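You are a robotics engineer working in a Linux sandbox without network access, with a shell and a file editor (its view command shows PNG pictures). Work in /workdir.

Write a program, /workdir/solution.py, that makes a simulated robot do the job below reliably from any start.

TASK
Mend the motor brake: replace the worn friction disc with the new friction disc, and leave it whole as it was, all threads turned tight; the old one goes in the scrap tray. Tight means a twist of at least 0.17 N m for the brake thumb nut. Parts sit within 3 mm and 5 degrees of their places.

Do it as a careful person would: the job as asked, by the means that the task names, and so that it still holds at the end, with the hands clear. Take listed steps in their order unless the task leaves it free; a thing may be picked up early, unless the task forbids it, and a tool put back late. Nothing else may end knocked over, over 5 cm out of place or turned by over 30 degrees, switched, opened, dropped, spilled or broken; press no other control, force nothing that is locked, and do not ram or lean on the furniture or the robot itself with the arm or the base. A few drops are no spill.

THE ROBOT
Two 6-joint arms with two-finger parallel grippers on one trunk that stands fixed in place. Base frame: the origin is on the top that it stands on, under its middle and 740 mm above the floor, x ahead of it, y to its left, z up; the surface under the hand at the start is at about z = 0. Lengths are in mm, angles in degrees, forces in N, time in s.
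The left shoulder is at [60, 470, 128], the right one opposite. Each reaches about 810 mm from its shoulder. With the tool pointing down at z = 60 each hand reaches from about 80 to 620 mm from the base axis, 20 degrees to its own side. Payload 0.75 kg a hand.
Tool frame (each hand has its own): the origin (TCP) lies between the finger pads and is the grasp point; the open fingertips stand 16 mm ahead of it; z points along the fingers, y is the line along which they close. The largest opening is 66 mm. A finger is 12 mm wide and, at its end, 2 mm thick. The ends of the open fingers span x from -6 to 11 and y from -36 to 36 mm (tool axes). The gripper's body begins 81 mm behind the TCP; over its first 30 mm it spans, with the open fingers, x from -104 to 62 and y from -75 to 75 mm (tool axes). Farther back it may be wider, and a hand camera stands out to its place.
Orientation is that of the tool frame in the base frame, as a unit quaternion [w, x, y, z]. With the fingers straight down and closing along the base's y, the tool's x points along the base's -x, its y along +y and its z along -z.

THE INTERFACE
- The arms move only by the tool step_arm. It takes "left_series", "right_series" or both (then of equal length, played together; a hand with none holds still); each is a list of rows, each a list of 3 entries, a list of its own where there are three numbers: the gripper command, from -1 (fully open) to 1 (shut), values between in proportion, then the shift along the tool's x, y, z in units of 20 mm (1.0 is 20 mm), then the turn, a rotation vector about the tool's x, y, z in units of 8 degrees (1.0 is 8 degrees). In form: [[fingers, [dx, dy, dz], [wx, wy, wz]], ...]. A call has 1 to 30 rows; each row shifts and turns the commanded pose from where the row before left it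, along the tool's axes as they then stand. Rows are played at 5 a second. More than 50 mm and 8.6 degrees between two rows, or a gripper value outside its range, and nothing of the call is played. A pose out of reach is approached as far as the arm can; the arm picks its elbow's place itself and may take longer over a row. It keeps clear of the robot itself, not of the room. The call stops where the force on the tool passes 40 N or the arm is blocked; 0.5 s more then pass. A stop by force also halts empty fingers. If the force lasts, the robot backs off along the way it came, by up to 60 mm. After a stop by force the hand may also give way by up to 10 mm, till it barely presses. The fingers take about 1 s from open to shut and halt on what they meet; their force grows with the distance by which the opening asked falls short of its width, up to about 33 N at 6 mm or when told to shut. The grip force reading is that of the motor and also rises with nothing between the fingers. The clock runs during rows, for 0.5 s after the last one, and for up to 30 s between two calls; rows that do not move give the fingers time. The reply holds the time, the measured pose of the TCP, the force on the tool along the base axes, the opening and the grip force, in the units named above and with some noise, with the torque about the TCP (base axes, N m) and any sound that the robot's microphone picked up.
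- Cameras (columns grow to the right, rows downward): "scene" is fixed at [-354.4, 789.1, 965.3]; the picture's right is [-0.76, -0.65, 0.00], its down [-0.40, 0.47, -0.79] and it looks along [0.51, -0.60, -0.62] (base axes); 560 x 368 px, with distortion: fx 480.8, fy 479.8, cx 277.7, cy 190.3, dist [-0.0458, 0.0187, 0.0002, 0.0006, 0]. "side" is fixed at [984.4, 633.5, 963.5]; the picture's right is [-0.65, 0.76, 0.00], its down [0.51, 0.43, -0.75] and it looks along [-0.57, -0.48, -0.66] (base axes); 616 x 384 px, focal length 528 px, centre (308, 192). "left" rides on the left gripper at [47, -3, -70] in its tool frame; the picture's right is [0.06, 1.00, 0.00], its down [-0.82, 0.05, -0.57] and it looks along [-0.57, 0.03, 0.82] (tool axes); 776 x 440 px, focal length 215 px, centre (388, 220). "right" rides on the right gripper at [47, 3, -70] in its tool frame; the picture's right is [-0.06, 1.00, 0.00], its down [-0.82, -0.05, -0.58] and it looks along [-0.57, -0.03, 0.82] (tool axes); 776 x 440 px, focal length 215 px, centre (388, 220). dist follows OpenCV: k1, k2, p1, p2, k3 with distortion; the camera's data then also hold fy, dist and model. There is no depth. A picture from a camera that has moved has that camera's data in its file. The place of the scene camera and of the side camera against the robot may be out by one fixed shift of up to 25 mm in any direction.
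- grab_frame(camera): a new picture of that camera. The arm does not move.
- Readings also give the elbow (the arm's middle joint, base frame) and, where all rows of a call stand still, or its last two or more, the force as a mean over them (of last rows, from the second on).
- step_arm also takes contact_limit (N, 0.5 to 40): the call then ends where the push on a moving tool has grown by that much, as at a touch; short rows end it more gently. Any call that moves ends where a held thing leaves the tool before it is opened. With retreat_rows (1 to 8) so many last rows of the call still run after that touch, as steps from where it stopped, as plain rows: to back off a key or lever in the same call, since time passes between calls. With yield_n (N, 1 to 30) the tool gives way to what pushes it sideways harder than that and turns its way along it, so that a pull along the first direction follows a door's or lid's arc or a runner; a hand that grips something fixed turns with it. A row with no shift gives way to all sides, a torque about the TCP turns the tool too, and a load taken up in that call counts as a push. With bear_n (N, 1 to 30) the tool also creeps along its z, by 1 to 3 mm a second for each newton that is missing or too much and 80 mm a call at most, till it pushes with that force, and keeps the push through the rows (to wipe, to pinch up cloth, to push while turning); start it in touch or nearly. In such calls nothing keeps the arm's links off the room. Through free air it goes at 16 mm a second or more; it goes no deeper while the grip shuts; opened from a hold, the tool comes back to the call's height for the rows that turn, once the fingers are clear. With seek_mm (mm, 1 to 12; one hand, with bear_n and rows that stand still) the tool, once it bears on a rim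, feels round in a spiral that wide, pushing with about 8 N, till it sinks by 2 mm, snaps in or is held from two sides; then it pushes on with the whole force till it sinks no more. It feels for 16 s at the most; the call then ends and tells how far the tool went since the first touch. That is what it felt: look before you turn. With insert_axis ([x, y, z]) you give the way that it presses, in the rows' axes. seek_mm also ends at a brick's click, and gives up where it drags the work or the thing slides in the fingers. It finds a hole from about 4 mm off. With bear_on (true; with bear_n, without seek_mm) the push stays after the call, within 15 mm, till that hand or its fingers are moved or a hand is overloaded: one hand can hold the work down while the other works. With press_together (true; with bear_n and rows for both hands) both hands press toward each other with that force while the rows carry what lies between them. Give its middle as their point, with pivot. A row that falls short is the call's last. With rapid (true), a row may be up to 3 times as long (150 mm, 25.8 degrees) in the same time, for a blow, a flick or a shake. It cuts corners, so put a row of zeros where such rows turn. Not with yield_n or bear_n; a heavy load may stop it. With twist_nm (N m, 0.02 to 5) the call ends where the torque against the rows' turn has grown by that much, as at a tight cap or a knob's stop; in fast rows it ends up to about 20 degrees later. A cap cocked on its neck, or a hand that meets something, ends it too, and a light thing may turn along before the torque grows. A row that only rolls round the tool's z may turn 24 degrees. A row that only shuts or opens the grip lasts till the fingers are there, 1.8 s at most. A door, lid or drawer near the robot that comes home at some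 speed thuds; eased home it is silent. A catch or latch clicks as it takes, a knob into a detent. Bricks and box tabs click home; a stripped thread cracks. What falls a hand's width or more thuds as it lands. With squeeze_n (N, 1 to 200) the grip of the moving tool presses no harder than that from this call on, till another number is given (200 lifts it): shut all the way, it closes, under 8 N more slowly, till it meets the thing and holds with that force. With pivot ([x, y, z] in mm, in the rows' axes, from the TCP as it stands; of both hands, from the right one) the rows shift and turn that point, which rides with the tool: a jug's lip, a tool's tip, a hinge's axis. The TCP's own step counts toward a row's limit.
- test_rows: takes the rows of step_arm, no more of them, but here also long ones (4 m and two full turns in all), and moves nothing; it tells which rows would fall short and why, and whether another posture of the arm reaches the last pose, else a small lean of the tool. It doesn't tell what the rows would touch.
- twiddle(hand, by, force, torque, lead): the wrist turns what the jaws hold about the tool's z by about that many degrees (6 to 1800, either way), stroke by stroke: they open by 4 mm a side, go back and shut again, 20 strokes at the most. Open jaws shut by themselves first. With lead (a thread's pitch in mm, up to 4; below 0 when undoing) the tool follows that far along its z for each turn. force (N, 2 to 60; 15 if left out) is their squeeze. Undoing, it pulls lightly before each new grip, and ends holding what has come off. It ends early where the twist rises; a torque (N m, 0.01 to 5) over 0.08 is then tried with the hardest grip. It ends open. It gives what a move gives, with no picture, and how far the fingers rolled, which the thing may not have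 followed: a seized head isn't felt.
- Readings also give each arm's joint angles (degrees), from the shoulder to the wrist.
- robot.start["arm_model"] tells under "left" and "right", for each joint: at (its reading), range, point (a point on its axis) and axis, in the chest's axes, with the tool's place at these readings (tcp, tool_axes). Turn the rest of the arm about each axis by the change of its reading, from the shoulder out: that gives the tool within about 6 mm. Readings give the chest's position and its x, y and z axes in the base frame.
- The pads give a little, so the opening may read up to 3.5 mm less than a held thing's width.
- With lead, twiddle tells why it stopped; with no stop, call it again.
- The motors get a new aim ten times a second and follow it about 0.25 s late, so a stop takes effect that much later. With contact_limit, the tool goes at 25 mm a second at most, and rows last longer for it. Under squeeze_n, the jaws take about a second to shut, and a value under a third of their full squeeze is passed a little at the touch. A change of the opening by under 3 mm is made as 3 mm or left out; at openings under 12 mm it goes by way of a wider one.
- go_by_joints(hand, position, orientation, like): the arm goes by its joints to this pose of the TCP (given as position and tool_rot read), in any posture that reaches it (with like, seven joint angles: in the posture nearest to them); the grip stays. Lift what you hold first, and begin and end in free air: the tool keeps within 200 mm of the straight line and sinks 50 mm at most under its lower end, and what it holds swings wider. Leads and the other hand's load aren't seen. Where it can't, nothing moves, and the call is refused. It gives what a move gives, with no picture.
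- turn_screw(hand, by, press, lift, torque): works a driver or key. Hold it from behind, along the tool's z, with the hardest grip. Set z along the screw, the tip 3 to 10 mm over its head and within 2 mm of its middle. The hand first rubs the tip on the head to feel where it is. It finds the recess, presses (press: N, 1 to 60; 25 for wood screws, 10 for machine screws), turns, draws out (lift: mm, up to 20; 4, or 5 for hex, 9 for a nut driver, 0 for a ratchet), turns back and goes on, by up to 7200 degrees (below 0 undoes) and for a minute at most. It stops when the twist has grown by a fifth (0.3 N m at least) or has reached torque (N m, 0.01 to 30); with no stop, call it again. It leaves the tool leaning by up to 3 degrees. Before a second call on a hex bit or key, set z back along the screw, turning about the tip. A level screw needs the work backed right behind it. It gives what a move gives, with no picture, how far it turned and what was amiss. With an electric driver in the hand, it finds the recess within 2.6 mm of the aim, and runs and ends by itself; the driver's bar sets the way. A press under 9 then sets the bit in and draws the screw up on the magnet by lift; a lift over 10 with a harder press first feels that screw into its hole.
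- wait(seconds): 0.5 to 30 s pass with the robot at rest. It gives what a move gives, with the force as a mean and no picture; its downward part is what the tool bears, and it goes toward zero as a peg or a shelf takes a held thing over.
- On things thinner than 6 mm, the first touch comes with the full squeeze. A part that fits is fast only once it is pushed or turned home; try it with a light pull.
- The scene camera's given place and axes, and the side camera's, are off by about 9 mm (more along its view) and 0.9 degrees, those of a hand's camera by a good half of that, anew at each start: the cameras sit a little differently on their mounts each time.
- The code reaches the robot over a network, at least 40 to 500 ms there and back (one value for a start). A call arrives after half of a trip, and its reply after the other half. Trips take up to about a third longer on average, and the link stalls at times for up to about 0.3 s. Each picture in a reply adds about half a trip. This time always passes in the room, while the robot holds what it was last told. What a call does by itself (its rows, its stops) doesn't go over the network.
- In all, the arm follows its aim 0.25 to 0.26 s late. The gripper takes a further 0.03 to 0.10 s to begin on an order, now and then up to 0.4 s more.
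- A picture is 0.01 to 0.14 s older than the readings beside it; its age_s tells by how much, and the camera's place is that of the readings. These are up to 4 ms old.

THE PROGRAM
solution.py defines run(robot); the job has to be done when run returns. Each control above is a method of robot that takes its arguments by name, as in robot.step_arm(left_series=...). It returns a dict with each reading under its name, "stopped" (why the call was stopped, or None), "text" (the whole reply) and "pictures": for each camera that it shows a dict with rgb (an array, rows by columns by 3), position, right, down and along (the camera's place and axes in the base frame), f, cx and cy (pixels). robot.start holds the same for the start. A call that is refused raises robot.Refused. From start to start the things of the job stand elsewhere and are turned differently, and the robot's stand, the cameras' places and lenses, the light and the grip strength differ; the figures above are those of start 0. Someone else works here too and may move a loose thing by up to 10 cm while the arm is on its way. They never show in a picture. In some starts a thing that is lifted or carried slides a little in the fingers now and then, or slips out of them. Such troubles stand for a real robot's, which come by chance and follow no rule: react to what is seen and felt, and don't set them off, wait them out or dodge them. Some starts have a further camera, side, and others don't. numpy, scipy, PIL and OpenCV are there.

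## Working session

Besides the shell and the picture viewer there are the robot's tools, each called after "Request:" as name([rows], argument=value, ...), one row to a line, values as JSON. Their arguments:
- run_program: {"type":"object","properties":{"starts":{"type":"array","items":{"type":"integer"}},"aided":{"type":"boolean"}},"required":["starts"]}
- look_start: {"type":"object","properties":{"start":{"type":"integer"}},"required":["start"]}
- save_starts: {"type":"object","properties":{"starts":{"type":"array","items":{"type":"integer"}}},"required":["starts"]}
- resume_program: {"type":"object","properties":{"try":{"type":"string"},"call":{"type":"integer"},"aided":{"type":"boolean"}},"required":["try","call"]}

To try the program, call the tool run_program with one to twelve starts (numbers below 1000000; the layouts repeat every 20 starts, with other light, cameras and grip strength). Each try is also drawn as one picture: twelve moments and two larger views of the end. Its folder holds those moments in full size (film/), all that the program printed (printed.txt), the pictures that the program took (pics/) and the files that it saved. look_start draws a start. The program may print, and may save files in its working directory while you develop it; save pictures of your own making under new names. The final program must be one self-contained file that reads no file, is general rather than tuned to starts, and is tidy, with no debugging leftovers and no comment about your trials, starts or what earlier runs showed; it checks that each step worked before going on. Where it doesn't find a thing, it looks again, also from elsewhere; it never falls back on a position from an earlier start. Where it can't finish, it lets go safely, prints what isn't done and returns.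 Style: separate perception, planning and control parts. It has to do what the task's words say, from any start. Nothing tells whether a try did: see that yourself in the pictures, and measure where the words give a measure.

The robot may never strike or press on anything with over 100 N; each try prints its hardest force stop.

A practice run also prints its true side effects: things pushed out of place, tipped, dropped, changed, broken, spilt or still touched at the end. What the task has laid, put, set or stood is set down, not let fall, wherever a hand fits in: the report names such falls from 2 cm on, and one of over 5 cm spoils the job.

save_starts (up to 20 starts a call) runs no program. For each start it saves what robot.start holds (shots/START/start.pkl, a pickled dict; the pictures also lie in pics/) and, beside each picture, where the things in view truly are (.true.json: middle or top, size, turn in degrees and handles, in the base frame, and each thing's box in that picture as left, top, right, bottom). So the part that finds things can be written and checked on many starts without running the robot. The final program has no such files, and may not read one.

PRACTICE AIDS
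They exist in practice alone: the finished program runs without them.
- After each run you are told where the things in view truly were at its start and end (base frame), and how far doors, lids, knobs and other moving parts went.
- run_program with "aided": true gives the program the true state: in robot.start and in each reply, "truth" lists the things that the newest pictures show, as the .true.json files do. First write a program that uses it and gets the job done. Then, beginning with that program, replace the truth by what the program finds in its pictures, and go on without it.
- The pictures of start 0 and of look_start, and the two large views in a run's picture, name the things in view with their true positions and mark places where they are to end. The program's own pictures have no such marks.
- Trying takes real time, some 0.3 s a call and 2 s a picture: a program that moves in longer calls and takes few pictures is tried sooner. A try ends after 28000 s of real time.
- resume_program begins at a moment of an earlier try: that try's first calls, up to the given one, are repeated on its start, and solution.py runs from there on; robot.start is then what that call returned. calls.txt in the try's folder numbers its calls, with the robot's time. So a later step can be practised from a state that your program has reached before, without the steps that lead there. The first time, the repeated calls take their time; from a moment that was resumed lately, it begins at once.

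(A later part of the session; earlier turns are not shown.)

```bash
cd /workdir; cat src/c_see.py src/c_scene.py
```

```text
# ---------------------------------------------------------------------------
# Perception
# ---------------------------------------------------------------------------

TABLE_COLOUR = np.array([100., 121., 137.])
COLOURS = {
    "table": lambda r, g, b: (b > 1.22 * r) & (g > 1.1 * r) & (b > 1.04 * g) & (b > 40),
    "green": lambda r, g, b: (g > 1.3 * r) & (g > 1.12 * b) & (g > 20),
    "red": lambda r, g, b: (r > 1.7 * g) & (r > 1.7 * b) & (r > 40),
    "yellow": lambda r, g, b: (r > 1.2 * b) & (g > 1.08 * b) & (.85 * g < r) & (r < 1.7 * g) & (r > 25),
    "white": lambda r, g, b: (np.minimum(r, b) > 110) & (b < 1.15 * r) & (r < 1.25 * b),
    "grey": lambda r, g, b: (b < 1.24 * r) & (r < 1.2 * b) & (g < 1.16 * r),
    "dark": lambda r, g, b: (np.maximum(g, b) < 130) & (b < 1.2 * r + 5) & (r < 1.6 * g + 5),
}
CELL = 4.
MAP_X, MAP_Y = np.arange(-60, 560, CELL), np.arange(-560, 560, CELL)
CELLS, MAP_SHAPE = grid(MAP_X, MAP_Y), (len(MAP_X), len(MAP_Y))


def cell_of(points):
    """Row and column on the table's map of the cells under these points."""
    cells = np.rint((points[..., :2] - CELLS[0]) / CELL).astype(int)
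    return tuple(np.moveaxis(np.clip(cells, 0, np.subtract(MAP_SHAPE, 1)), -1, 0))


@dataclass
class Fit:
    pose: np.ndarray         # of the shape, in the camera's frame
    covariance: np.ndarray   # of a twist of that pose
    quality: float           # share of the edge points that lie on an edge of the picture


class Picture:
    """One picture of a hand camera, and the fitting of shapes to it."""

    def __init__(self, shot, gains=(1, 1, 1)):
        self.image = cv2.GaussianBlur((shot["rgb"] * gains).astype(np.float32), (0, 0), .6)
        self.focal, self.centre = shot["f"], np.array([shot["cx"], shot["cy"]]) - .5
        self.size = np.array(self.image.shape[1::-1])
        self.blind = np.zeros(self.image.shape[:2], np.uint8)

    def project(self, points):
        return points[..., :2] / np.maximum(points[..., 2:], 1) * self.focal + self.centre

    def sample(self, image, pixels):
        pixels = pixels.astype(np.float32)
        return cv2.remap(image, pixels[..., 0], pixels[..., 1], cv2.INTER_CUBIC, borderMode=cv2.BORDER_REPLICATE)

    def lookup(self, image, pixels):
        columns, rows = np.moveaxis(np.clip(np.rint(pixels), 0, self.size - 1).astype(int), -1, 0)
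        return image[rows, columns]

    def clear(self, pixels):
        return ((pixels > 3) & (pixels < self.size - 4)).all(-1) & (self.lookup(self.blind, pixels) == 0)

    def coloured(self, name):
        return COLOURS[name](*np.moveaxis(cv2.GaussianBlur(self.image, (0, 0), 1), -1, 0))

    def blank(self, corners, margin=3):
        """Ignore what lies behind a convex thing with these corners in the camera's frame."""
        hull = cv2.convexHull(np.rint(self.project(corners)).astype(np.int32))
        cv2.fillConvexPoly(self.blind, hull, 1)
        cv2.polylines(self.blind, [hull], True, 1, 2 * margin)

    def blank_fingers(self, mount, opening):
        for side in (1, -1):
            for hull in FINGER_HULLS:
                self.blank(apply(inv(mount), (np.array(hull) + (0, (opening - OPEN) / 2, 0)) * (1, side, 1)), 2)

    def blank_solids(self, solids, pose):
        for solid in solids:
            self.blank(apply(pose, np.array([(*xy, z) for xy in solid.corners for z in (solid.bottom, solid.top)])))

    def edges(self, solids, pose):
        """The edge points of a shape that nothing hides."""
        eye = inv(pose)[:3, 3]
        rows = np.vstack([solid.edges(eye) for solid in solids])
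        for solid in solids:
            rows = rows[~solid.hides(eye, rows[:, :3])]
        return rows

    def trace(self, rows, pose, shifts=np.zeros(3)):
        """Pixels of edge points, and the normals that point out of the shape there."""
        points = apply(pose, rows[:, :3] + shifts)
        pixels = self.project(points)
        along = self.project(points + .01 * rows[:, 3:6] @ pose[:3, :3].T) - pixels
        along /= norm(along, axis=-1, keepdims=True) + 1e-12
        return pixels, np.stack([-along[..., 1], along[..., 0]], -1)

    def scores(self, rows, pose, shifts, blur=1.):
        """How well the edge points lie on edges of the picture after each of these shifts."""
        image = np.log(cv2.GaussianBlur(self.image, (0, 0), blur) + 30)
        slopes = np.stack([cv2.Sobel(image, -1, 1, 0), cv2.Sobel(image, -1, 0, 1)], -1) * blur / 8
        result = []
        for chunk in np.array_split(shifts, 1 + len(shifts) * len(rows) // 200000):
            pixels, normals = self.trace(rows, pose, chunk[:, None])
            slope = self.lookup(slopes, pixels)
            across = np.einsum("...cd,...d->...c", slope, normals)
            power, total = (across ** 2).sum(-1), (slope ** 2).sum((-1, -2))
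            score = (2 * power * (rows[:, 6] * across.sum(-1) <= 0) - total) / (total + .04 ** 2)
            clear = self.clear(pixels)
            result.append((score * clear).sum(1) / np.maximum(clear.sum(1), .6 * len(rows)))
        return np.concatenate(result)

    def nearest_edges(self, pixels, normals, shades, reach):
        """Distance along each normal to the likeliest edge, and that edge's contrast."""
        steps = np.arange(-reach - 1, reach + 1.01, .25)
        line = pixels[:, None] + steps[:, None] * normals[:, None]
        profile = sum(self.sample(self.image, line + k * normals[:, None, ::-1] * (-1, 1)) for k in (-1, 0, 1)) / 3
        slope, steps = profile[:, 4:] - profile[:, :-4], steps[2:-2]
        contrast = norm(slope, axis=2) * (shades[:, None] * slope.sum(2) <= 0)
        before, here, after = contrast[:, :-2], contrast[:, 1:-1], contrast[:, 2:]
        merit = (here >= before) * (here > after) * here / (here + 40) * np.exp(-1.4 * (steps[1:-1] / reach) ** 2)
        best = np.arange(len(merit)), merit.argmax(1)
        bend = np.minimum(before - 2 * here + after, -1e-6)[best]
        distance = steps[1:-1][best[1]] + .25 * np.clip(.5 * (before - after)[best] / bend, -1, 1)
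        return distance, here[best] * (merit[best] > 0)

    def fit(self, shape, pose, covariance, reaches=(5, 4, 3, 3, 2, 2), start=None):
        """Fit a shape (solids, or fixed edge rows) that is expected at `pose` within `covariance`."""
        expected, prior = pose, inv(covariance)
        pose = pose if start is None else start
        for reach in reaches:
            rows = self.edges(shape, pose) if isinstance(shape, list) else shape
            pixels, normals = self.trace(rows, pose)
            clear = self.clear(pixels)
            if clear.sum() < 12:
                return Fit(expected, covariance, 0.)
            points, pixels, normals = rows[clear, :3], pixels[clear], normals[clear]
            distance, contrast = self.nearest_edges(pixels, normals, rows[clear, 6], reach)
            found = pixels + distance[:, None] * normals
            for _ in range(3):
                seen = apply(pose, points)
                misfit = ((self.project(seen) - found) * normals).sum(1)
                rate = np.c_[normals, -(normals * seen[:, :2]).sum(1) / seen[:, 2]] * self.focal / seen[:, 2:]
                rate = rate @ pose[:3, :3]
                jacobian = np.c_[rate, np.radians(np.cross(points, rate))]
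                weights = contrast ** 2 / (contrast ** 2 + 150) / (1 + (4 * misfit / reach) ** 2) / .8 ** 2
                information = jacobian.T @ (jacobian * weights[:, None]) + prior
                pull = jacobian.T @ (weights * misfit) + prior @ untwist(inv(expected) @ pose)
                pose = pose @ twist(-np.linalg.solve(information, pull))
        return Fit(pose, inv(information), float(np.mean((abs(misfit) < .8) & (contrast > 6))))

    def search(self, solids, pose, covariance, shifts, yaws=(0,), lie=np.eye(4)):
        """Try a shape at these level shifts and turns; return fits of the best, the best first."""
        shifts, yaws, scores = np.c_[shifts, np.zeros(len(shifts))], np.array(yaws), []
        for yaw in yaws:
            turn = upright(yaw=yaw) @ lie
            rows = self.edges(solids, pose @ turn)
            scores.append(self.scores(rows[::1 + len(rows) // 160], pose @ turn, shifts @ turn[:3, :3], 1.6))
        scores, fits = np.array(scores), []
        while len(fits) < 4 and scores.max() > -9:
            turn, shift = np.unravel_index(scores.argmax(), scores.shape)
            near = norm(shifts - shifts[shift], axis=1) < 10 * norm(pose[:3, 3]) / self.focal
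            scores[np.ix_(abs(yaws - yaws[turn]) < 25, near)] = -9
            start = pose @ upright(*shifts[shift], yaws[turn]) @ lie
            fits.append(self.fit(solids, start, covariance, (7, 6, 5, 4, 3, 3, 2, 2)))
        return sorted(fits, key=lambda fit: -fit.quality)

    def around(self, pose, reach):
        """Shifts within `reach` that are fine enough for a search at this distance."""
        steps = span(reach, 2.5 * norm(pose[:3, 3]) / self.focal)
        return grid(steps, steps)

    def share_of(self, colour, points):
        """The share of these points of the camera's frame that show a colour."""
        pixels = self.project(points)
        pixels = pixels[self.clear(pixels)]
        return self.lookup(self.coloured(colour), pixels).mean() if len(pixels) else 0.

    def map_of(self, colour, camera, height):
        """Which cells of the table's map show a colour (or, with None, anything), taken to lie at this height."""
        pixels = self.project(apply(inv(camera), np.c_[CELLS, np.full(len(CELLS), height)]))
        shown = self.clear(pixels) & (colour is None or self.lookup(self.coloured(colour), pixels))
        return shown.reshape(MAP_SHAPE)

    def white_balance(self):
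        """Gains that give the table, which fills most of the view, its usual colour."""
        colours = self.image[self.blind == 0]
        bluish = colours[(colours[:, 2] > 1.08 * colours[:, 0]) & (colours[:, 2] > 50)]
        gains = TABLE_COLOUR / np.median(bluish, 0)
        return gains / gains.mean()


def camera_pose(shot):
    axes = Rotation.from_matrix(np.transpose([shot["right"], shot["down"], shot["along"]]))
    return frame(shot["position"], axes.as_matrix())


def middle_of_patch(cells, size):
    """The middle of the densest patch of about this size on a map, or None."""
    density = cv2.GaussianBlur(cells.astype(np.float32), (0, 0), size / 3 / CELL, borderType=cv2.BORDER_CONSTANT)
    return CELLS[density.argmax()] if density.max() > .15 else None


def find_mount(picture, nominal):
    """The camera's true pose in the tool frame, from the outline of the open fingers."""
    rows = []
    for side in (1, -1):
        for first, last, count, shade in FINGER_EDGES:
            points = np.linspace(first, last, count) * (1, side, 1)
            rows += [[*point, *(points[1] - points[0]), -shade * side] for point in points]
    rows, pose = np.array(rows), inv(nominal)
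    shifts = grid(span(14, 2), span(9, 1.5), span(20, 2))
    best = shifts[np.argsort(-picture.scores(rows, pose, shifts, 2.5))[:12]]
    fits = [picture.fit(rows, pose, spread(8, 8, 8, .5, .5, .5), (8, 6, 4, 3, 2, 2), pose @ frame(shift))
            for shift in best]
    fit = max(fits, key=lambda fit: fit.quality)
    return inv(fit.pose), fit.quality


class Alignment:
    """Kalman filter for the zero errors of both arms' joints and for the brake's place."""

    ZERO_ERRORS = (.7, 1.2, 1.5, 2.5, 2.5, 2.5)
    DRIFT = np.array([.4, .6, .7, 1, 1, 1])
    SLOTS = {"left": slice(0, 6), "right": slice(6, 12)}

    def __init__(self):
        self.state = np.zeros(15)
        self.covariance = spread(*self.ZERO_ERRORS, *self.ZERO_ERRORS, 50, 50, 20)

    @property
    def brake(self):
        return upright(*self.state[12:14], 0, self.state[14])

    def offsets(self, hand):
        return self.state[self.SLOTS[hand]]

    def loosen(self, hand, degrees):
        self.covariance[self.SLOTS[hand], self.SLOTS[hand]] += spread(*self.DRIFT * degrees)

    def expect(self, arm, state=None):
        """The brake's pose in an arm's camera."""
        state = self.state if state is None else state
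        camera = arm.chain.pose(arm.joints + state[self.SLOTS[arm.hand]]) @ arm.mount
        return inv(camera) @ upright(*state[12:14], 0, state[14])

    def rates(self, arm, state):
        back = inv(self.expect(arm, state))
        return np.transpose([untwist(back @ self.expect(arm, state + 1e-3 * unit)) * 1e3 for unit in np.eye(15)])

    def doubt(self, arm):
        rates = self.rates(arm, self.state)
        return rates @ self.covariance @ rates.T + spread(.3, .3, .5, .06, .06, .06)

    def update(self, arm, fit):
        state = self.state
        for _ in range(3):
            rates = self.rates(arm, state)
            noise = fit.covariance + spread(.1, .1, .2, .03, .03, .03)
            gain = self.covariance @ rates.T @ inv(rates @ self.covariance @ rates.T + noise)
            state = self.state + gain @ (untwist(inv(self.expect(arm, state)) @ fit.pose) + rates @ (state - self.state))
        self.state, self.covariance = state, self.covariance - gain @ rates @ self.covariance


class Scene:
    """What is known of the brake, the loose parts, the tray and the free table."""

    def __init__(self):
        self.alignment = Alignment()
        self.fan = Part("fan", FAN, upright(z=122), 26, 18, 36, "white", (24, 3), (SHAFT_TOP,))
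        self.nuts = [Part(f"{side} thumb nut", NUT, upright(y=y, z=102), 24, 8.5, 0, "yellow", (7.5, 14), (STUD_TOP,))
                     for side, y in (("left", STUD_Y), ("right", -STUD_Y))]
        self.magnet = Part("magnet", MAGNET, upright(z=76), 58, 14, 180, "yellow", (26.5, 26), (SHAFT_TOP, STUD_TOP), 4.5)
        self.armature = Part("armature", ARMATURE, upright(z=67), 58, 5.5, 180, "grey", (21, 8), (STUD_TOP, SLEEVE_TOP), 1.5)
        self.worn = Part("worn disc", DISC, upright(z=58), 52, 5.5, 60, "dark", (21, 9))
        self.new = Part("new disc", DISC, upright(z=58), 52, 5.5, 60, "yellow", (21, 9), (SHAFT_TOP, HUB_TOP), place="lost")
        self.parts = [self.fan, *self.nuts, self.magnet, self.armature, self.worn, self.new]
        self.tray = None
        self.table = {hand: np.zeros(MAP_SHAPE, bool) for hand in ("left", "right")}   # cells that were last seen bare
        self.covered = np.ones(MAP_SHAPE, bool)   # cells that were never seen bare

    @property
    def brake(self):
        return self.alignment.brake

    @property
    def clear(self):
        """The height at which things pass over the brake."""
        return SHAFT_TOP + 16 + 12 * (self.fan.place == "brake")

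    def clearance(self, part):
        """The height over its seat at which a part is well clear of the brake."""
        return (STUD_TOP + 18 if part in self.nuts else self.clear) - part.seat[2, 3]

    @property
    def tall(self):
        """Cells under or behind things so tall that they hide the table up to the map's far edge."""
        covered = self.covered & (abs(CELLS - self.brake[:2, 3]).max(1) > 92).reshape(MAP_SHAPE)
        covered = cv2.morphologyEx(covered.astype(np.uint8), cv2.MORPH_OPEN, np.ones((5, 5)))
        patches = cv2.connectedComponents(covered)[1]
        return (patches > 0) & np.isin(patches, patches[-1])

    def berths(self, places):
        """How far these places are from the tall things."""
        return CELL * cv2.distanceTransform(np.uint8(~self.tall), cv2.DIST_L2, 5)[cell_of(places)]

    def brake_solids(self, with_parts=True, but=None):
        return BRAKE + [solid.moved(raised(part.seat, part.lift), with_parts)
                        for part in self.parts if part.place == "brake" and part is not but for solid in part.solids]

    def pose_of(self, part):
        return raised(self.brake @ part.seat, part.lift) if part.place == "brake" else part.pose

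    def over_seat(self, part, pose):
        return bool(norm(gap(self.brake @ part.seat, pose)[:2]) < 4)

    def in_tray(self, part):
        return part.place in ("table", "tray") and (abs(inv(self.tray) @ part.pose)[:3, 3] < (45, 65, 10)).all()

    def lying(self, but):
        """The other parts that lie about."""
        return [part for part in self.parts if part.place in ("table", "tray") and part is not but]

    def heights(self, but, margin=4):
        """A map of how high things stand, with a margin round them."""
        things = [(self.brake, self.brake_solids(but=but)), (self.tray, TRAY_WALLS), (np.eye(4), TRUNK)]
        things += [(part.pose, part.solids) for part in self.lying(but)]
        heights = np.zeros(MAP_SHAPE, np.float32)
        for solid in sorted((solid.moved(pose) for pose, solids in things for solid in solids), key=lambda s: s.top):
            cv2.fillConvexPoly(heights, np.int32(cell_of(solid.corners)[::-1]).T.copy(), float(solid.top))
        size = 1 + 2 * round(margin / CELL)
        heights = cv2.dilate(heights, cv2.getStructuringElement(cv2.MORPH_ELLIPSE, (size, size)))
        return np.maximum(heights, 300. * cv2.dilate(np.uint8(self.tall), np.ones((1, size))))

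    def find_brake(self, arm, picture):
        """Look for the brake all over the picture."""
        middle = middle_of_patch(picture.map_of("green", arm.camera, 30) & (abs(MAP_Y) < 300), 120)
        if middle is None:
            return False
        known = self.alignment.covariance[14, 14] < 100
        expected = inv(arm.camera) @ upright(*middle, 0, self.alignment.state[14])
        fit = picture.search(self.brake_solids(), expected, spread(15, 15, 15, 3, 3, 5), picture.around(expected, 64),
                             span(8, 4) if known else np.arange(-90, 90, 10))[0]
        note('brake',arm.hand,middle,fit.quality);show(self.brake_solids(),fit.pose,picture)#DEV
        if fit.quality < .6:
            return False
        if not known:
            pose = arm.camera @ fit.pose
            self.alignment.state[12:] = *pose[:2, 3], yaw_of(pose)
        self.alignment.update(arm, fit)
        return True

    def see_brake(self, arm, picture):
        """Set an arm's alignment right by a picture of the brake."""
        self.alignment.loosen(arm.hand, .04 + min(.3, arm.travelled / 1500))
        arm.travelled = 0.
        solids, expected, doubt = self.brake_solids(not arm.held), self.alignment.expect(arm), self.alignment.doubt(arm)
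        fit = picture.fit(solids, expected, doubt)
        if fit.quality < .7:
            fit = max(fit, *picture.search(solids, expected, doubt, picture.around(expected, 24)), key=lambda f: f.quality)
        before=arm.tool;show(solids,fit.pose,picture)#DEV
        if fit.quality > .55:
            self.alignment.update(arm, fit)
        note('look',arm.hand,fit.quality,gap(before,arm.tool),'off',self.alignment.offsets(arm.hand),self.alignment.state[12:])#DEV
        return fit.quality > .55

    def see_held(self, arm, picture):
        """Measure how the part sits in the fingers, and blank it in the picture."""
        solids, expected = arm.held.solids, inv(arm.mount) @ arm.hold
        fit = picture.fit(solids, expected, spread(2, 2, 3, 1.5, 1.5, 3), (9, 7, 5, 4, 3, 2, 2))
        if fit.quality < .65:
            starts = [expected @ twist(np.array([0, 0, drop, 0, 0, 0.])) for drop in (-6, -3, 3)]
            starts += [inv(arm.mount) @ frame(PINCH) @ twist(np.array([x, 0, 0, 0, swing, 0.])) @ frame(-PINCH) @ arm.hold
                       for x, swing in ((0, -12), (0, 12), (-4, 0), (4, 0))]
            others = [picture.fit(solids, start, spread(2, 2, 3, 4, 4, 4), (9, 7, 5, 4, 3, 2, 2)) for start in starts]
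            fit = max(fit, *(other for other in others if other.quality > fit.quality + .1), fit, key=lambda f: f.quality)
        note('held',arm.held.name,fit.quality,gap(arm.hold,arm.mount@fit.pose));show(solids,fit.pose,picture)#DEV
        if fit.quality > .5:
            arm.hold = arm.mount @ fit.pose
        picture.blank_solids(solids, inv(arm.mount) @ arm.hold)

    def match(self, arm, picture, part, pose, shifts, yaws):
        """The best fit of a part at these shifts and turns from a pose: its quality, pose and lie."""
        best = 0., None, 0
        for tipped in LIES if part in self.nuts else (0,):
            if tipped % 90 and best[0] > .8:
                break
            slack = 8 if tipped % 90 else 2
            solids, doubt = (FALLEN_NUT, spread(4, 4, 4, *[slack] * 3)) if tipped else (part.solids, spread(6, 6, 4, .6, .6, 8))
            turns = np.arange(-90, 90, 15) if tipped % 180 else yaws
            for fit in picture.search(solids, inv(arm.camera) @ pose, doubt, shifts, turns, LIES[tipped]):
                if .3 < fit.quality < .7 and not tipped:
                    leaning = picture.fit(solids, fit.pose, spread(6, 6, 6, 10, 10, 8), (9, 8, 7, 6, 5, 4, 3, 2, 2))
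                    if leaning.quality > fit.quality + .15 and lean_of(arm.camera @ leaning.pose) < 24:
                        fit = Fit(leaning.pose, leaning.covariance, leaning.quality - .1)
                quality = fit.quality * min(1, picture.share_of(part.colour, apply(fit.pose, part.ring)) / .65)
                quality -= .1 * bool(tipped % 90)
                found = arm.camera @ fit.pose @ inv(LIES[tipped])
                if fit.quality>.45:note('  match',part.name,tipped,fit.quality,quality,gap(pose,found));show(solids,fit.pose,picture)#DEV
                apart = all(norm(gap(other.pose, found)[:2]) > 15 for other in self.lying(part))
                if quality > best[0] and apart and -10 < found[2, 3] < 24:
                    best = quality, found if lean_of(found) > 4 and not tipped else levelled(found, 12), tipped
        note('match',part.name,best[0],best[2],best[1] is not None and untwist(best[1]))#DEV
        return best

    def see_part(self, arm, picture, part, reach):
        """Find a part near to where it is thought to lie."""
        yaws = span(min(part.period / 2, 30), 6) if reach > 10 else (0,)
        quality, *found = self.match(arm, picture, part, part.pose, picture.around(inv(arm.camera) @ part.pose, reach), yaws)
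        if quality > .56:
            part.pose, part.tipped = found
        return quality > .56

    def find_part(self, arm, picture, part):
        """Look for a part all over the table."""
        picture.blank_solids(self.brake_solids()[2:], inv(arm.camera) @ self.brake)
        for other in self.lying(part):
            picture.blank_solids(other.solids, inv(arm.camera) @ other.pose)
        floor = 6. if part is self.new else 2.
        cells = (picture.map_of(part.colour, arm.camera, floor + part.tint[1]) & ~self.tall).astype(np.float32)
        ring = cv2.circle(np.zeros((21, 21), np.float32), (10, 10), round(part.tint[0] / CELL), 1.)
        likely = cv2.filter2D(cells, -1, ring / ring.sum(), borderType=cv2.BORDER_CONSTANT) > .4
        _, patches, sizes, _ = cv2.connectedComponentsWithStats(likely.astype(np.uint8))
        matches = []
        for index in 1 + np.argsort(abs(np.log(sizes[1:, 4] * CELL ** 2 / (3 * part.tint[0] ** 2))))[:6]:
            places = CELLS[patches.ravel() == index]
            middle, yaws = places.mean(0), np.arange(0, part.period or 1, 12)
            quality, pose, tipped = self.match(arm, picture, part, upright(*middle, floor), places - middle, yaws)
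            if quality > .6 and part.doubt_at(pose) < quality - .45:
                matches.append((quality - part.doubt_at(pose), pose, tipped))
        if matches:
            part.place, (_, part.pose, part.tipped) = "table", max(matches, key=lambda match: match[0])
        return bool(matches)

    def see_on_brake(self, arm, picture, part, heights):
        """Fit a part at these heights over its seat; return the best height, or None."""
        brake, best = self.alignment.expect(arm), (.55, None)
        others = self.brake_solids(False, part)
        for height in heights:
            pose = raised(part.seat, height)
            rows = picture.edges(part.solids + [solid.moved(inv(pose), False) for solid in others], brake @ pose)
            fit = picture.fit(rows, brake @ pose, spread(.5, .5, 3, .7, .7, 2))
            if fit.quality > best[0] and picture.share_of(part.colour, apply(fit.pose, part.ring)) > .3:
                best = fit.quality, (inv(brake) @ fit.pose)[2, 3] - part.seat[2, 3]
            note('on brake',part.name,height,fit.quality,picture.share_of(part.colour, apply(fit.pose, part.ring)),gap(part.seat,inv(brake)@fit.pose))#DEV
        return best[1]

    def find_tray(self, arm, picture):
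        middle = middle_of_patch(picture.map_of("red", arm.camera, 25) & (MAP_X < 480)[:, None], 150)
        if middle is None:
            return False
        expected = inv(arm.camera) @ upright(*middle)
        fit = picture.search(TRAY, expected, spread(8, 8, 5, 1, 1, 6), picture.around(expected, 50), np.arange(-90, 90, 10))[0]
        pose = arm.camera @ fit.pose
        note('tray',middle,fit.quality,pose[:3,3],yaw_of(pose));show(TRAY,fit.pose,picture)#DEV
        if fit.quality > .5:
            self.tray = upright(*pose[:2, 3], TRAY_FLOOR, yaw_of(pose))
        return fit.quality > .5

    def see_table(self, arm, picture):
        shown, bare = picture.map_of(None, arm.camera, 0), picture.map_of("table", arm.camera, 0)
        self.table[arm.hand][shown] = bare[shown]
        self.covered &= cv2.medianBlur(bare.astype(np.uint8), 3) == 0
```

```bash
cd /workdir; cat src/d_plan.py src/e_ctl.py src/z_dev.py
```

```text
# ---------------------------------------------------------------------------
# Planning
# ---------------------------------------------------------------------------

DOWN = np.diag([-1., 1., -1.])
WRIST = np.array([0, 0, -200.])   # in the tool frame
ARM_REACH = 580.                  # farthest useful wrist from the shoulder
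LOW_THINGS = 34.                  # height of what may lie about unseen
BERTH = 130.                      # from the TCP to tall things, where there is room for it
TILTS = (0, 7, 14, 20, 26, 32)
ROCKING = (-32, 46)               # the tilts between which the hand's body stays clear of the table
VIEWS = ((225, 320, 300), (125, 260, 290), (250, 170, 300), (310, 330, 300))   # of the left hand; the first is its rest


def hand_pose(position, heading, tilt=0.):
    """Fingers down, camera behind them as seen along `heading`, wrist leaning back by `tilt`."""
    return upright(*position, heading) @ twist(np.array([0, 0, 0, 0, -tilt, 0.])) @ frame((0, 0, 0), DOWN)


def view_pose(arm, number=0):
    return hand_pose(np.multiply(VIEWS[number], (1, arm.side, 1)), 0)


def heading_of(tool):
    return yaw_of(tool @ upright(yaw=90)) - 90


def outward(arm, pose):
    """The heading from an arm's shoulder to a place."""
    return bearing(pose[:2, 3] - arm.chain.shoulder[:2])


def handy(arm, headings):
    """Whether the wrist gets to these headings from its usual ones by the shorter way."""
    return abs(headings + 45 * arm.side) < 130


def overlook(scene, arm, short):
    """A pose well above the brake and short of it, from which the camera shows it whole."""
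    shoulder, heading = arm.chain.shoulder[:2], outward(arm, scene.brake)
    reach = min(norm(scene.brake[:2, 3] - shoulder), 510) - short
    return hand_pose(apply(upright(*shoulder, 0, heading), np.array([reach, 0, 225])), heading)


def nearest_turn(wanted, base, period):
    """The angle nearest to `wanted` among `base` and its repeats; `wanted` itself with no period."""
    return wanted + wrap(base - wanted, period) if period else wanted


def heading_at(scene, arm, part, pose):
    """Over a seat the fingers close across the line of the studs; elsewhere the hand points outward."""
    return nearest_turn(outward(arm, pose), yaw_of(scene.brake) + 90, 180 * scene.over_seat(part, pose))


def grasp_of(part, heading=90., tilt=0.):
    """The tool's pose in the frame of a part that it grips."""
    return hand_pose((0, 0, part.pinch), heading, tilt) @ frame(-PINCH * (part.solids is not NUT, 1, 1))


def turned(scene, arm, part, grasp, pose):
    """A part's pose at a place, turned as suits the hand and, over its seat, the brake."""
    yaw = heading_at(scene, arm, part, pose) - heading_of(grasp)
    return upright(*pose[:3, 3], nearest_turn(yaw, yaw_of(pose), part.period * scene.over_seat(part, pose)))


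def stretch(arm, grasp, poses):
    """Distance from the shoulder to the wrist while a part is carried over each of these poses."""
    wrists = poses[:, :3, :3] @ apply(grasp, WRIST) + poses[:, :3, 3] * (1, 1, 0) + (0, 0, SHAFT_TOP + 16)
    return norm(wrists - arm.chain.shoulder, axis=1)


def hand_points(opening):
    finger = FINGER_POINTS + (0, (opening - OPEN) / 2, 0)
    return np.vstack([BODY_POINTS, finger, finger * (1, -1, 1)])


def depths(heights, points, poses):
    """How far under the heights of a map some points lie, for each of these poses."""
    points = points @ poses[:, :3, :3].transpose(0, 2, 1) + poses[:, None, :3, 3]
    return heights[cell_of(points)] - np.maximum(points[..., 2], 0)


def hindrance(heights, part, grasp, poses):
    """How many points of the open hand would meet something, for each of these poses of a part."""
    return (depths(heights, apply(grasp, hand_points(part.opening)), poses) > 0).sum(1)


def level_way(scene, start, goal):
    """Poses on a line from a start to a goal, bowed toward the robot as far as tall things demand."""
    error = gap(start, goal)
    shares = np.linspace(0, 1, 2 + int(max(norm(error[:2]) / 24, norm(error[3:]) / 6)))
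    line = np.array([between(start, goal, share) for share in shares])
    for bow in range(0, 121, 30):
        poses = line.copy()
        poses[:, 0, 3] -= bow * np.sin(np.pi * shares)
        berths = scene.berths(poses[:, :3, 3])
        if berths.min() > min(berths[0], berths[-1], BERTH) - 10:
            break
    return poses


def high_way(scene, arm, goal, ceiling):
    """Tool poses that lead to a goal by way of a height at which only tall things stand in the way."""
    return [*level_way(scene, *(raised(pose, max(0, ceiling - pose[2, 3])) for pose in (arm.tool, goal))), goal]


def low_way(scene, arm, goal, ceiling):
    """Tool poses that carry the held part to a goal just clear of what stands in the way."""
    part, poses = arm.held, level_way(scene, arm.tool, goal)
    underside = np.vstack([np.c_[polygon(share * part.radius, 12), np.zeros(12)] for share in (0, .5, 1)])
    points = np.vstack([hand_points(part.width), apply(arm.hold, underside)])
    heights = np.maximum(scene.heights(part, margin=16), LOW_THINGS) + 14
    needed = np.minimum(poses[:, 2, 3] + depths(heights, points, poses).max(1), ceiling)
    needed = np.maximum(needed, np.maximum(np.r_[poses[0, 2, 3], needed[:-1]], np.r_[needed[1:], goal[2, 3]]))
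    needed = np.minimum(np.maximum.accumulate(needed), np.maximum.accumulate(needed[::-1])[::-1])
    return [raised(pose, height - pose[2, 3]) for pose, height in zip(poses, needed)] + [goal]


def grips(scene, arms, part, pose, targets=(), tilts=TILTS):
    """Each arm that can take a part from a pose to the targets, with its best grasp; the easiest first."""
    seated, heights, options = scene.over_seat(part, pose), scene.heights(part), {}
    period = 180 if part.tipped % 180 else part.period
    for arm in arms:
        easiest = heading_at(scene, arm, part, pose)
        for turn, tilt in grid((0,) if seated else span(90, 15), tilts):
            heading = nearest_turn(easiest + turn, yaw_of(pose) + 90, period)
            grasp = grasp_of(part, heading - yaw_of(pose), tilt)
            poses = np.array([pose, *(turned(scene, arm, part, grasp, target) for target in targets)])
            need = stretch(arm, grasp, poses).max()
            if need < ARM_REACH and handy(arm, heading) and abs(heading - easiest) < 140:
                cost = tilt + need / 100 + abs(heading - easiest) / 10
                cost += 0 if seated else 12 * hindrance(heights, part, grasp, poses[:1])[0]
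                if arm not in options or cost < options[arm][0]:
                    options[arm] = cost, grasp
    if not options:
        raise Trouble(f"no arm reaches the {part.name}")
    return [(arm, options[arm][1]) for arm in sorted(options, key=lambda arm: options[arm][0])]


def turner(scene, arms, nut):
    """The arm and the grasp for turning a nut on its stud."""
    return grips(scene, arms, nut, scene.pose_of(nut), tilts=(0,))[0]


def parking(scene, arm, part, grasps, turns=span(90, 30), taken=()):
    """A pose for a part on bare table, with room for the hand in these grasps, or None.

    The hand's heading there is one of `turns` away from the outward one.
    """
    bare = np.pad(cv2.medianBlur(scene.table[arm.hand].astype(np.uint8), 3), 1)
    room = CELL * cv2.distanceTransform(bare, cv2.DIST_L2, 5)[1:-1, 1:-1].ravel() - max(part.radius + 4, 30)
    others = [*taken, *((other.pose, other.radius) for other in scene.lying(part))]
    for pose, radius in [(scene.brake, 125), (np.eye(4), 135), *others]:
        room = np.minimum(room, norm(CELLS - pose[:2, 3], axis=1) - radius - max(part.radius + 15, 40))
    room = np.minimum(room, norm(CELLS - arm.chain.shoulder[:2], axis=1) - 195)
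    options = grid(np.flatnonzero(room > 4)[::3], turns).astype(int)
    if not len(options):
        return None
    places, room, turns = CELLS[options[:, 0]], room[options[:, 0]], options[:, 1]
    headings = bearing((places - arm.chain.shoulder[:2]).T) + turns
    poses = np.tile(np.eye(4), (len(places), 1, 1))
    poses[:, :2, 3] = places
    poses[:, :3, :3] = Rotation.from_rotvec(np.outer(headings - heading_of(grasps[0]), (0, 0, 1)), degrees=True).as_matrix()
    costs = norm(places - scene.brake[:2, 3], axis=1) / 10 + places[:, 0] / 20 + abs(turns) / 5 - 2 * np.minimum(room, 18)
    berths = scene.berths(np.linspace(places, scene.brake[:2, 3], 12))
    costs += np.maximum(BERTH - berths[0], 0) / 4
    free, heights = handy(arm, headings) & (berths.min(0) > .6 * min(berths[-1, 0], BERTH)), scene.heights(part, margin=16)
    for grasp in grasps:
        free &= (stretch(arm, grasp, poses) < ARM_REACH - 10) & (hindrance(heights, part, grasp, poses) == 0)
    return poses[free][costs[free].argmin()] if free.any() else None


def parking_beside_nuts(scene, arms, arm, part, grasp):
    """A parking pose that leaves room for the nuts that this arm has still to take off, or None."""
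    taken = []
    for nut in scene.nuts:
        if nut.place == "brake" and nut is not part and turner(scene, arms, nut)[0] is arm:
            spot = parking(scene, arm, nut, [grasp_of(nut)], taken=taken)
            if spot is None:
                return None
            taken.append((spot, nut.radius))
    return parking(scene, arm, part, [grasp], taken=taken)


# ---------------------------------------------------------------------------
# Control
# ---------------------------------------------------------------------------

STILL = np.zeros(6)


class Arm:
    """One arm with its gripper and camera.

    A soft joint sags under load and stops short of its aim by a friction
    angle.  Every move leads each joint by both, and by what is still missing.
    """

    STIFFNESS = np.array([5., 2.4, 4.5, .6, 1.5, .2])   # N m for each degree
    SHOULDER_PLAY = .45   # smaller turns are left to the other joints, since the shoulder sticks most

    def __init__(self, robot, hand, alignment):
        self.robot, self.hand, self.alignment = robot, hand, alignment
        self.side = 1 if hand == "left" else -1
        self.chain = Chain(robot.start, hand)
        self.held = self.hold = None   # the part in the fingers, and its pose in the tool frame
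        self.take(robot.start)
        self.command, self.aim, self.missing = self.reading, self.joints, np.zeros(6)
        self.fingers, self.travelled = -1., 0.
        self.mount = self.given_mount = inv(self.reading) @ camera_pose(robot.start["pictures"][hand])
        self.gains = np.ones(3)

    def take(self, reply):
        def read(key):
            return np.array(reply[f"{self.hand}_{key}"], float)

        self.reading = frame(read("position"), Rotation.from_quat(np.roll(read("tool_rot"), -1)).as_matrix())
        self.force, self.torque, self.width = read("ft_force"), read("ft_torque"), float(read("width"))
        self.stopped, self.text = reply["stopped"], reply["text"]
        joints = read("joint angles")[Chain.MOVING]
        pose, jacobian = self.chain.forward(joints)
        self.joints = joints + np.linalg.solve(jacobian.T @ jacobian + 3 * np.eye(6), jacobian.T @ gap(pose, self.reading))

    def order(self, control, **arguments):
        try:
            self.take(getattr(self.robot, control)(**arguments))
        except self.robot.Refused as refusal:
            raise Trouble(f"the {self.hand} arm refused a move: {refusal}") from None

    @property
    def tool(self):
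        return self.chain.pose(self.joints + self.alignment.offsets(self.hand))

    @property
    def camera(self):
        return self.tool @ self.mount

    def calibrate(self, shot):
        """Take the camera's place from a picture of the open fingers, and its colour cast from the table."""
        mount, quality = find_mount(Picture(shot), self.given_mount)
        note('mount',self.hand,quality)#DEV
        if quality > .75:
            self.mount, self.gains = mount, self.develop(shot, mount, np.ones(3)).white_balance()
        return quality > .75

    def shoot(self):
        shot = self.robot.grab_frame(camera=self.hand)["pictures"][self.hand]
        pose, jacobian = self.chain.forward(self.joints)
        error = gap(pose, camera_pose(shot) @ inv(self.given_mount)) * (1, 1, 1, 0, 0, 0)
        self.joints = self.joints + np.linalg.solve(jacobian.T @ jacobian + 3 * np.eye(6), jacobian.T @ error)
        return shot

    def develop(self, shot, mount, gains):
        picture = Picture(shot, gains)
        picture.blank_fingers(mount, self.width)
        return picture

    def picture(self, shot=None):
        return self.develop(shot or self.shoot(), self.mount, self.gains)

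    def leads(self, joints, push=0.):
        """Leads of the joints that bear the load and push down with a force, and their friction angles."""
        levers = np.degrees(self.chain.forward(joints)[1][2]) / 1000
        load = (self.held.weight if self.held else 0) - push
        sag = np.array([0, .35 + 3.5 * levers[1], -.42, 0, 0, 0]) + load * levers / self.STIFFNESS
        return sag + self.missing, np.array([.13, .25 - 1.7 * levers[1], .4, .18, .2, .15])

    def sync(self):
        """Give the robot an absolute aim in free air, so that its commanded pose is known."""
        self.missing = np.zeros(6)
        aim = self.joints + self.leads(self.joints)[0]
        pose = self.chain.pose(aim)
        self.order("go_by_joints", hand=self.hand, position=pose[:3, 3].tolist(), like=np.insert(self.joints, 2, 0).tolist(),
                   orientation=np.roll(Rotation.from_matrix(pose[:3, :3]).as_quat(), 1).tolist())
        self.command, self.aim = pose, aim

    def play(self, steps, **options):
        """Play rows of (fingers, step in the tool frame)."""
        for first in range(0, len(steps), 30):
            batch = steps[first:first + 30]
            rows = [[fingers, (step[:3] / 20).tolist(), (step[3:] / 8).tolist()] for fingers, step in batch]
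            self.order("step_arm", **{self.hand + "_series": rows}, **options)
            for self.fingers, step in batch:
                self.command = self.command @ twist(step)
            if self.stopped:
                self.command = self.chain.pose(self.joints + self.leads(self.joints)[0])
                break
        self.aim = self.chain.inverse(self.command, self.joints)
        if self.held and self.width < self.held.width - 9:
            part, self.held = self.held, None
            part.place, part.pose = "lost", levelled(self.tool @ self.hold)
            raise Trouble(f"the {part.name} has left the fingers")

    def follow(self, aims):
        steps, last = [], self.command
        for pose in map(self.chain.pose, aims):
            step = untwist(inv(last) @ pose)
            count = int(max(norm(step[:3]) / 48, norm(step[3:]) / 8.4)) + 1
            stations = [between(last, pose, share) for share in np.arange(count + 1) / count]
            steps += [(self.fingers, untwist(inv(a) @ b).round(6)) for a, b in zip(stations, stations[1:])]
            last = pose
        self.play(steps)

    def route(self, goals, step):
        """Joint angles along straight lines through the goals, each with the ways in which the joints last moved."""
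        offsets = self.alignment.offsets(self.hand)
        start, joints, anchor, way, route = self.tool, self.joints, self.joints, np.zeros(6), []
        for goal in goals:
            error = gap(start, goal)
            count = int(max(norm(error[:3]) / step, norm(error[3:]) / 6)) + 1
            for share in np.arange(1, count + 1) / count:
                pose = between(start, goal, share)
                exact = self.chain.inverse(pose, joints + offsets) - offsets
                turn = exact[1] - joints[1]
                if abs(turn) < self.SHOULDER_PLAY and turn * way[1] <= 0:
                    exact = self.chain.inverse(pose, joints + offsets, shoulder=False) - offsets
                joints = exact
                if norm(gap(self.chain.pose(joints + offsets), pose)) > 3 or joints[2] < 12:
                    raise Trouble(f"the {self.hand} arm cannot reach {goal[:3, 3].round()}")
                moves = abs(joints - anchor) > .04
                way, anchor = np.where(moves, np.sign(joints - anchor), way), np.where(moves, joints, anchor)
                route.append((joints, way))
            start = goal
        return route

    def go(self, *goals, step=25., free=True):
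        """Move the tool in straight lines; `free` says that it will touch nothing."""
        route = self.route(goals, step)
        error = gap(self.tool, goals[-1])
        self.travelled += norm(error[:3]) + 3 * norm(error[3:])
        self.missing = self.missing * np.exp(-norm(error[:3]) / 40)
        aims = []
        for joints, way in route:
            lead, friction = self.leads(joints)
            aims.append(joints + lead + way * friction)
        self.follow(aims + aims[-1:] * 2 + ([joints + lead] if free else []))
        if free and self.stopped:
            raise Trouble(f"the {self.hand} arm was stopped: {self.stopped}")
        if free:
            self.missing = np.clip(self.missing + .7 * (joints - self.joints) * abs(way), -1.2, 1.2)

    def settle(self, goal, slack=.6, step=8.):
        """Go to a pose and correct what is left over."""
        for _ in range(5):
            self.go(goal, step=step)
            error = gap(self.tool, goal)
            note('settle',error)#DEV
            if norm(error[:2]) < slack and abs(error[2]) < 1 + slack and abs(error[3:]).max() < 1:
                break

    def press(self, force, sway=0., turn=0.):
        """Push straight down (or pull up), sinking by a few mm for each N in free air.

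        With `sway` and `turn` the tool circles and twists meanwhile.
        """
        lead, friction = self.leads(self.joints, force)
        aim = self.joints + lead + np.sign(force) * friction * (0, 1, 0, 0, 0, 0)
        aims = list(np.linspace(self.aim, aim, 2 + int(abs(aim - self.aim)[1] / .5))[1:])
        rates = inv(self.chain.forward(self.joints)[1])
        for phase in np.arange(1, 17) * np.pi / 4 if sway else ():
            circling = np.array([sway * np.cos(phase), sway * np.sin(phase), 0, 0, 0, turn * np.sin(phase / 2)])
            aims.append(aim + rates @ circling)
        self.follow(aims + [aim] * 3)

    def ease(self):
        """Stop pushing, and stay."""
        aim = self.joints + self.leads(self.joints)[0]
        self.follow(np.linspace(self.aim, aim, 2 + int(abs(aim - self.aim)[1]))[1:])

    def open(self, opening):
        self.held = None
        self.play([(1 - 2 * opening / OPEN, STILL)] * 2)

    def shut(self, squeeze=200):
        self.play([(1., STILL)] * 2, squeeze_n=squeeze)

    def roll(self, angle, fingers, rate=23., **options):
        """Set the fingers, then turn the tool about its own axis."""
        count = int(abs(angle) / rate) + 1
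        turn = np.array([0, 0, 0, 0, 0, angle / count])
        self.play([(fingers, STILL)] + [(fingers, turn)] * count + [(fingers, STILL)] * 2, **options)


# ---- development hooks
import pickle,os,traceback,copy,base64,time
np.set_printoptions(precision=2,suppress=True,linewidth=220)
DEV=dict(n=0,calls=0,t=0,truth=None,pics=[],mov=[],job=None,last=None,marks={})
NOTES=open('notes.txt','w')
def note(*a):
    print('%d|%.0f'%(DEV['calls'],DEV['t']),*[('%.2f'%x if isinstance(x,(float,np.floating)) else x) for x in a],file=NOTES,flush=True)
def show(solids,pose,picture):
    if picture.idx<0:return
    rows=picture.edges(solids,pose);u,_=picture.trace(rows,pose);DEV['pics'][picture.idx]['fits'].append((u[picture.clear(u)].astype(np.float32),pose))
def mark(tag):
    note('MARK',tag,'cpu %.0f'%time.process_time())
    j=DEV['job'];s=j.scene
    DEV['marks'][DEV['calls']]=(tag,copy.deepcopy(dict(state=s.alignment.state,cov=s.alignment.covariance,tray=s.tray,table=s.table,covered=s.covered,arms=[{k:v for k,v in a.__dict__.items() if k not in('robot','alignment','chain','held')} for a in j.arms],held=[a.held and a.held.name for a in j.arms],parts=[(p.place,p.pose,p.lift,p.tipped) for p in s.parts])))
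def restore(j,st):
    s=j.scene;s.alignment.state,s.alignment.covariance,s.tray,s.table=st['state'],st['cov'],st['tray'],st['table']
    for a,d,h in zip(j.arms,st['arms'],st['held']):a.__dict__.update(d);a.held=next((p for p in s.parts if p.name==h),None)
    for p,(pl,po,li,*t) in zip(s.parts,st['parts']):p.place,p.pose,p.lift,p.tipped=pl,po,li,(t or [0])[0]
    s.covered=st.get('covered',~(st['table']['left']|st['table']['right']));j.surveyed=True
class Spy:
    def __init__(s,r):s.r=r;s.start=r.start;s.Refused=r.Refused
    def __getattr__(s,n):
        def f(**k):
            o=getattr(s.r,n)(**k);DEV['calls']+=1;DEV['t']=o.get('time_s',DEV['t']);DEV['truth']=o.get('truth',DEV['truth'])
            if n=='grab_frame':
                p=o['pictures'][k['camera']];DEV['pics'].append(dict(call=DEV['calls'],hand=k['camera'],png=cv2.imencode('.png',p['rgb'])[1],fits=[],truth=o.get('truth')))
            else:
                if o['stopped']:note('STOPPED',o['stopped'])
                for l in o['text'].split('\n'):
                    if any(w in l.lower() for w in('sound','heard','click','thud','crack')):note('TEXT',l)
            return o
        return f
_pinit=Picture.__init__
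def _pi(s,*a,**k):_pinit(s,*a,**k);s.idx=len(DEV['pics'])-1
Picture.__init__=_pi
_apic=Arm.picture
def _ap(s,*a):
    p=_apic(s,*a);DEV['pics'][-1].update(tool=s.tool,mount=s.mount,width=s.width,gains=s.gains,joints=s.joints,brake=s.alignment.brake,held=s.held and s.held.name,hold=s.hold);note('pic',p.idx,s.hand,s.tool[:3,3]);return p
Arm.picture=_ap
_jinit=Job.__init__
def _ji(s,r):_jinit(s,r);DEV['job']=s
Job.__init__=_ji
MAIN=run
def run(robot):
    try:MAIN(Spy(robot))
    except Exception:
        note(traceback.format_exc());print(traceback.format_exc()[-600:])
    finally:
        pickle.dump(dict(pics=DEV['pics'],marks=DEV['marks'],model=robot.start.get('arm_model'),chest=robot.start.get('chest position')),open('dev.pkl','wb'))
```

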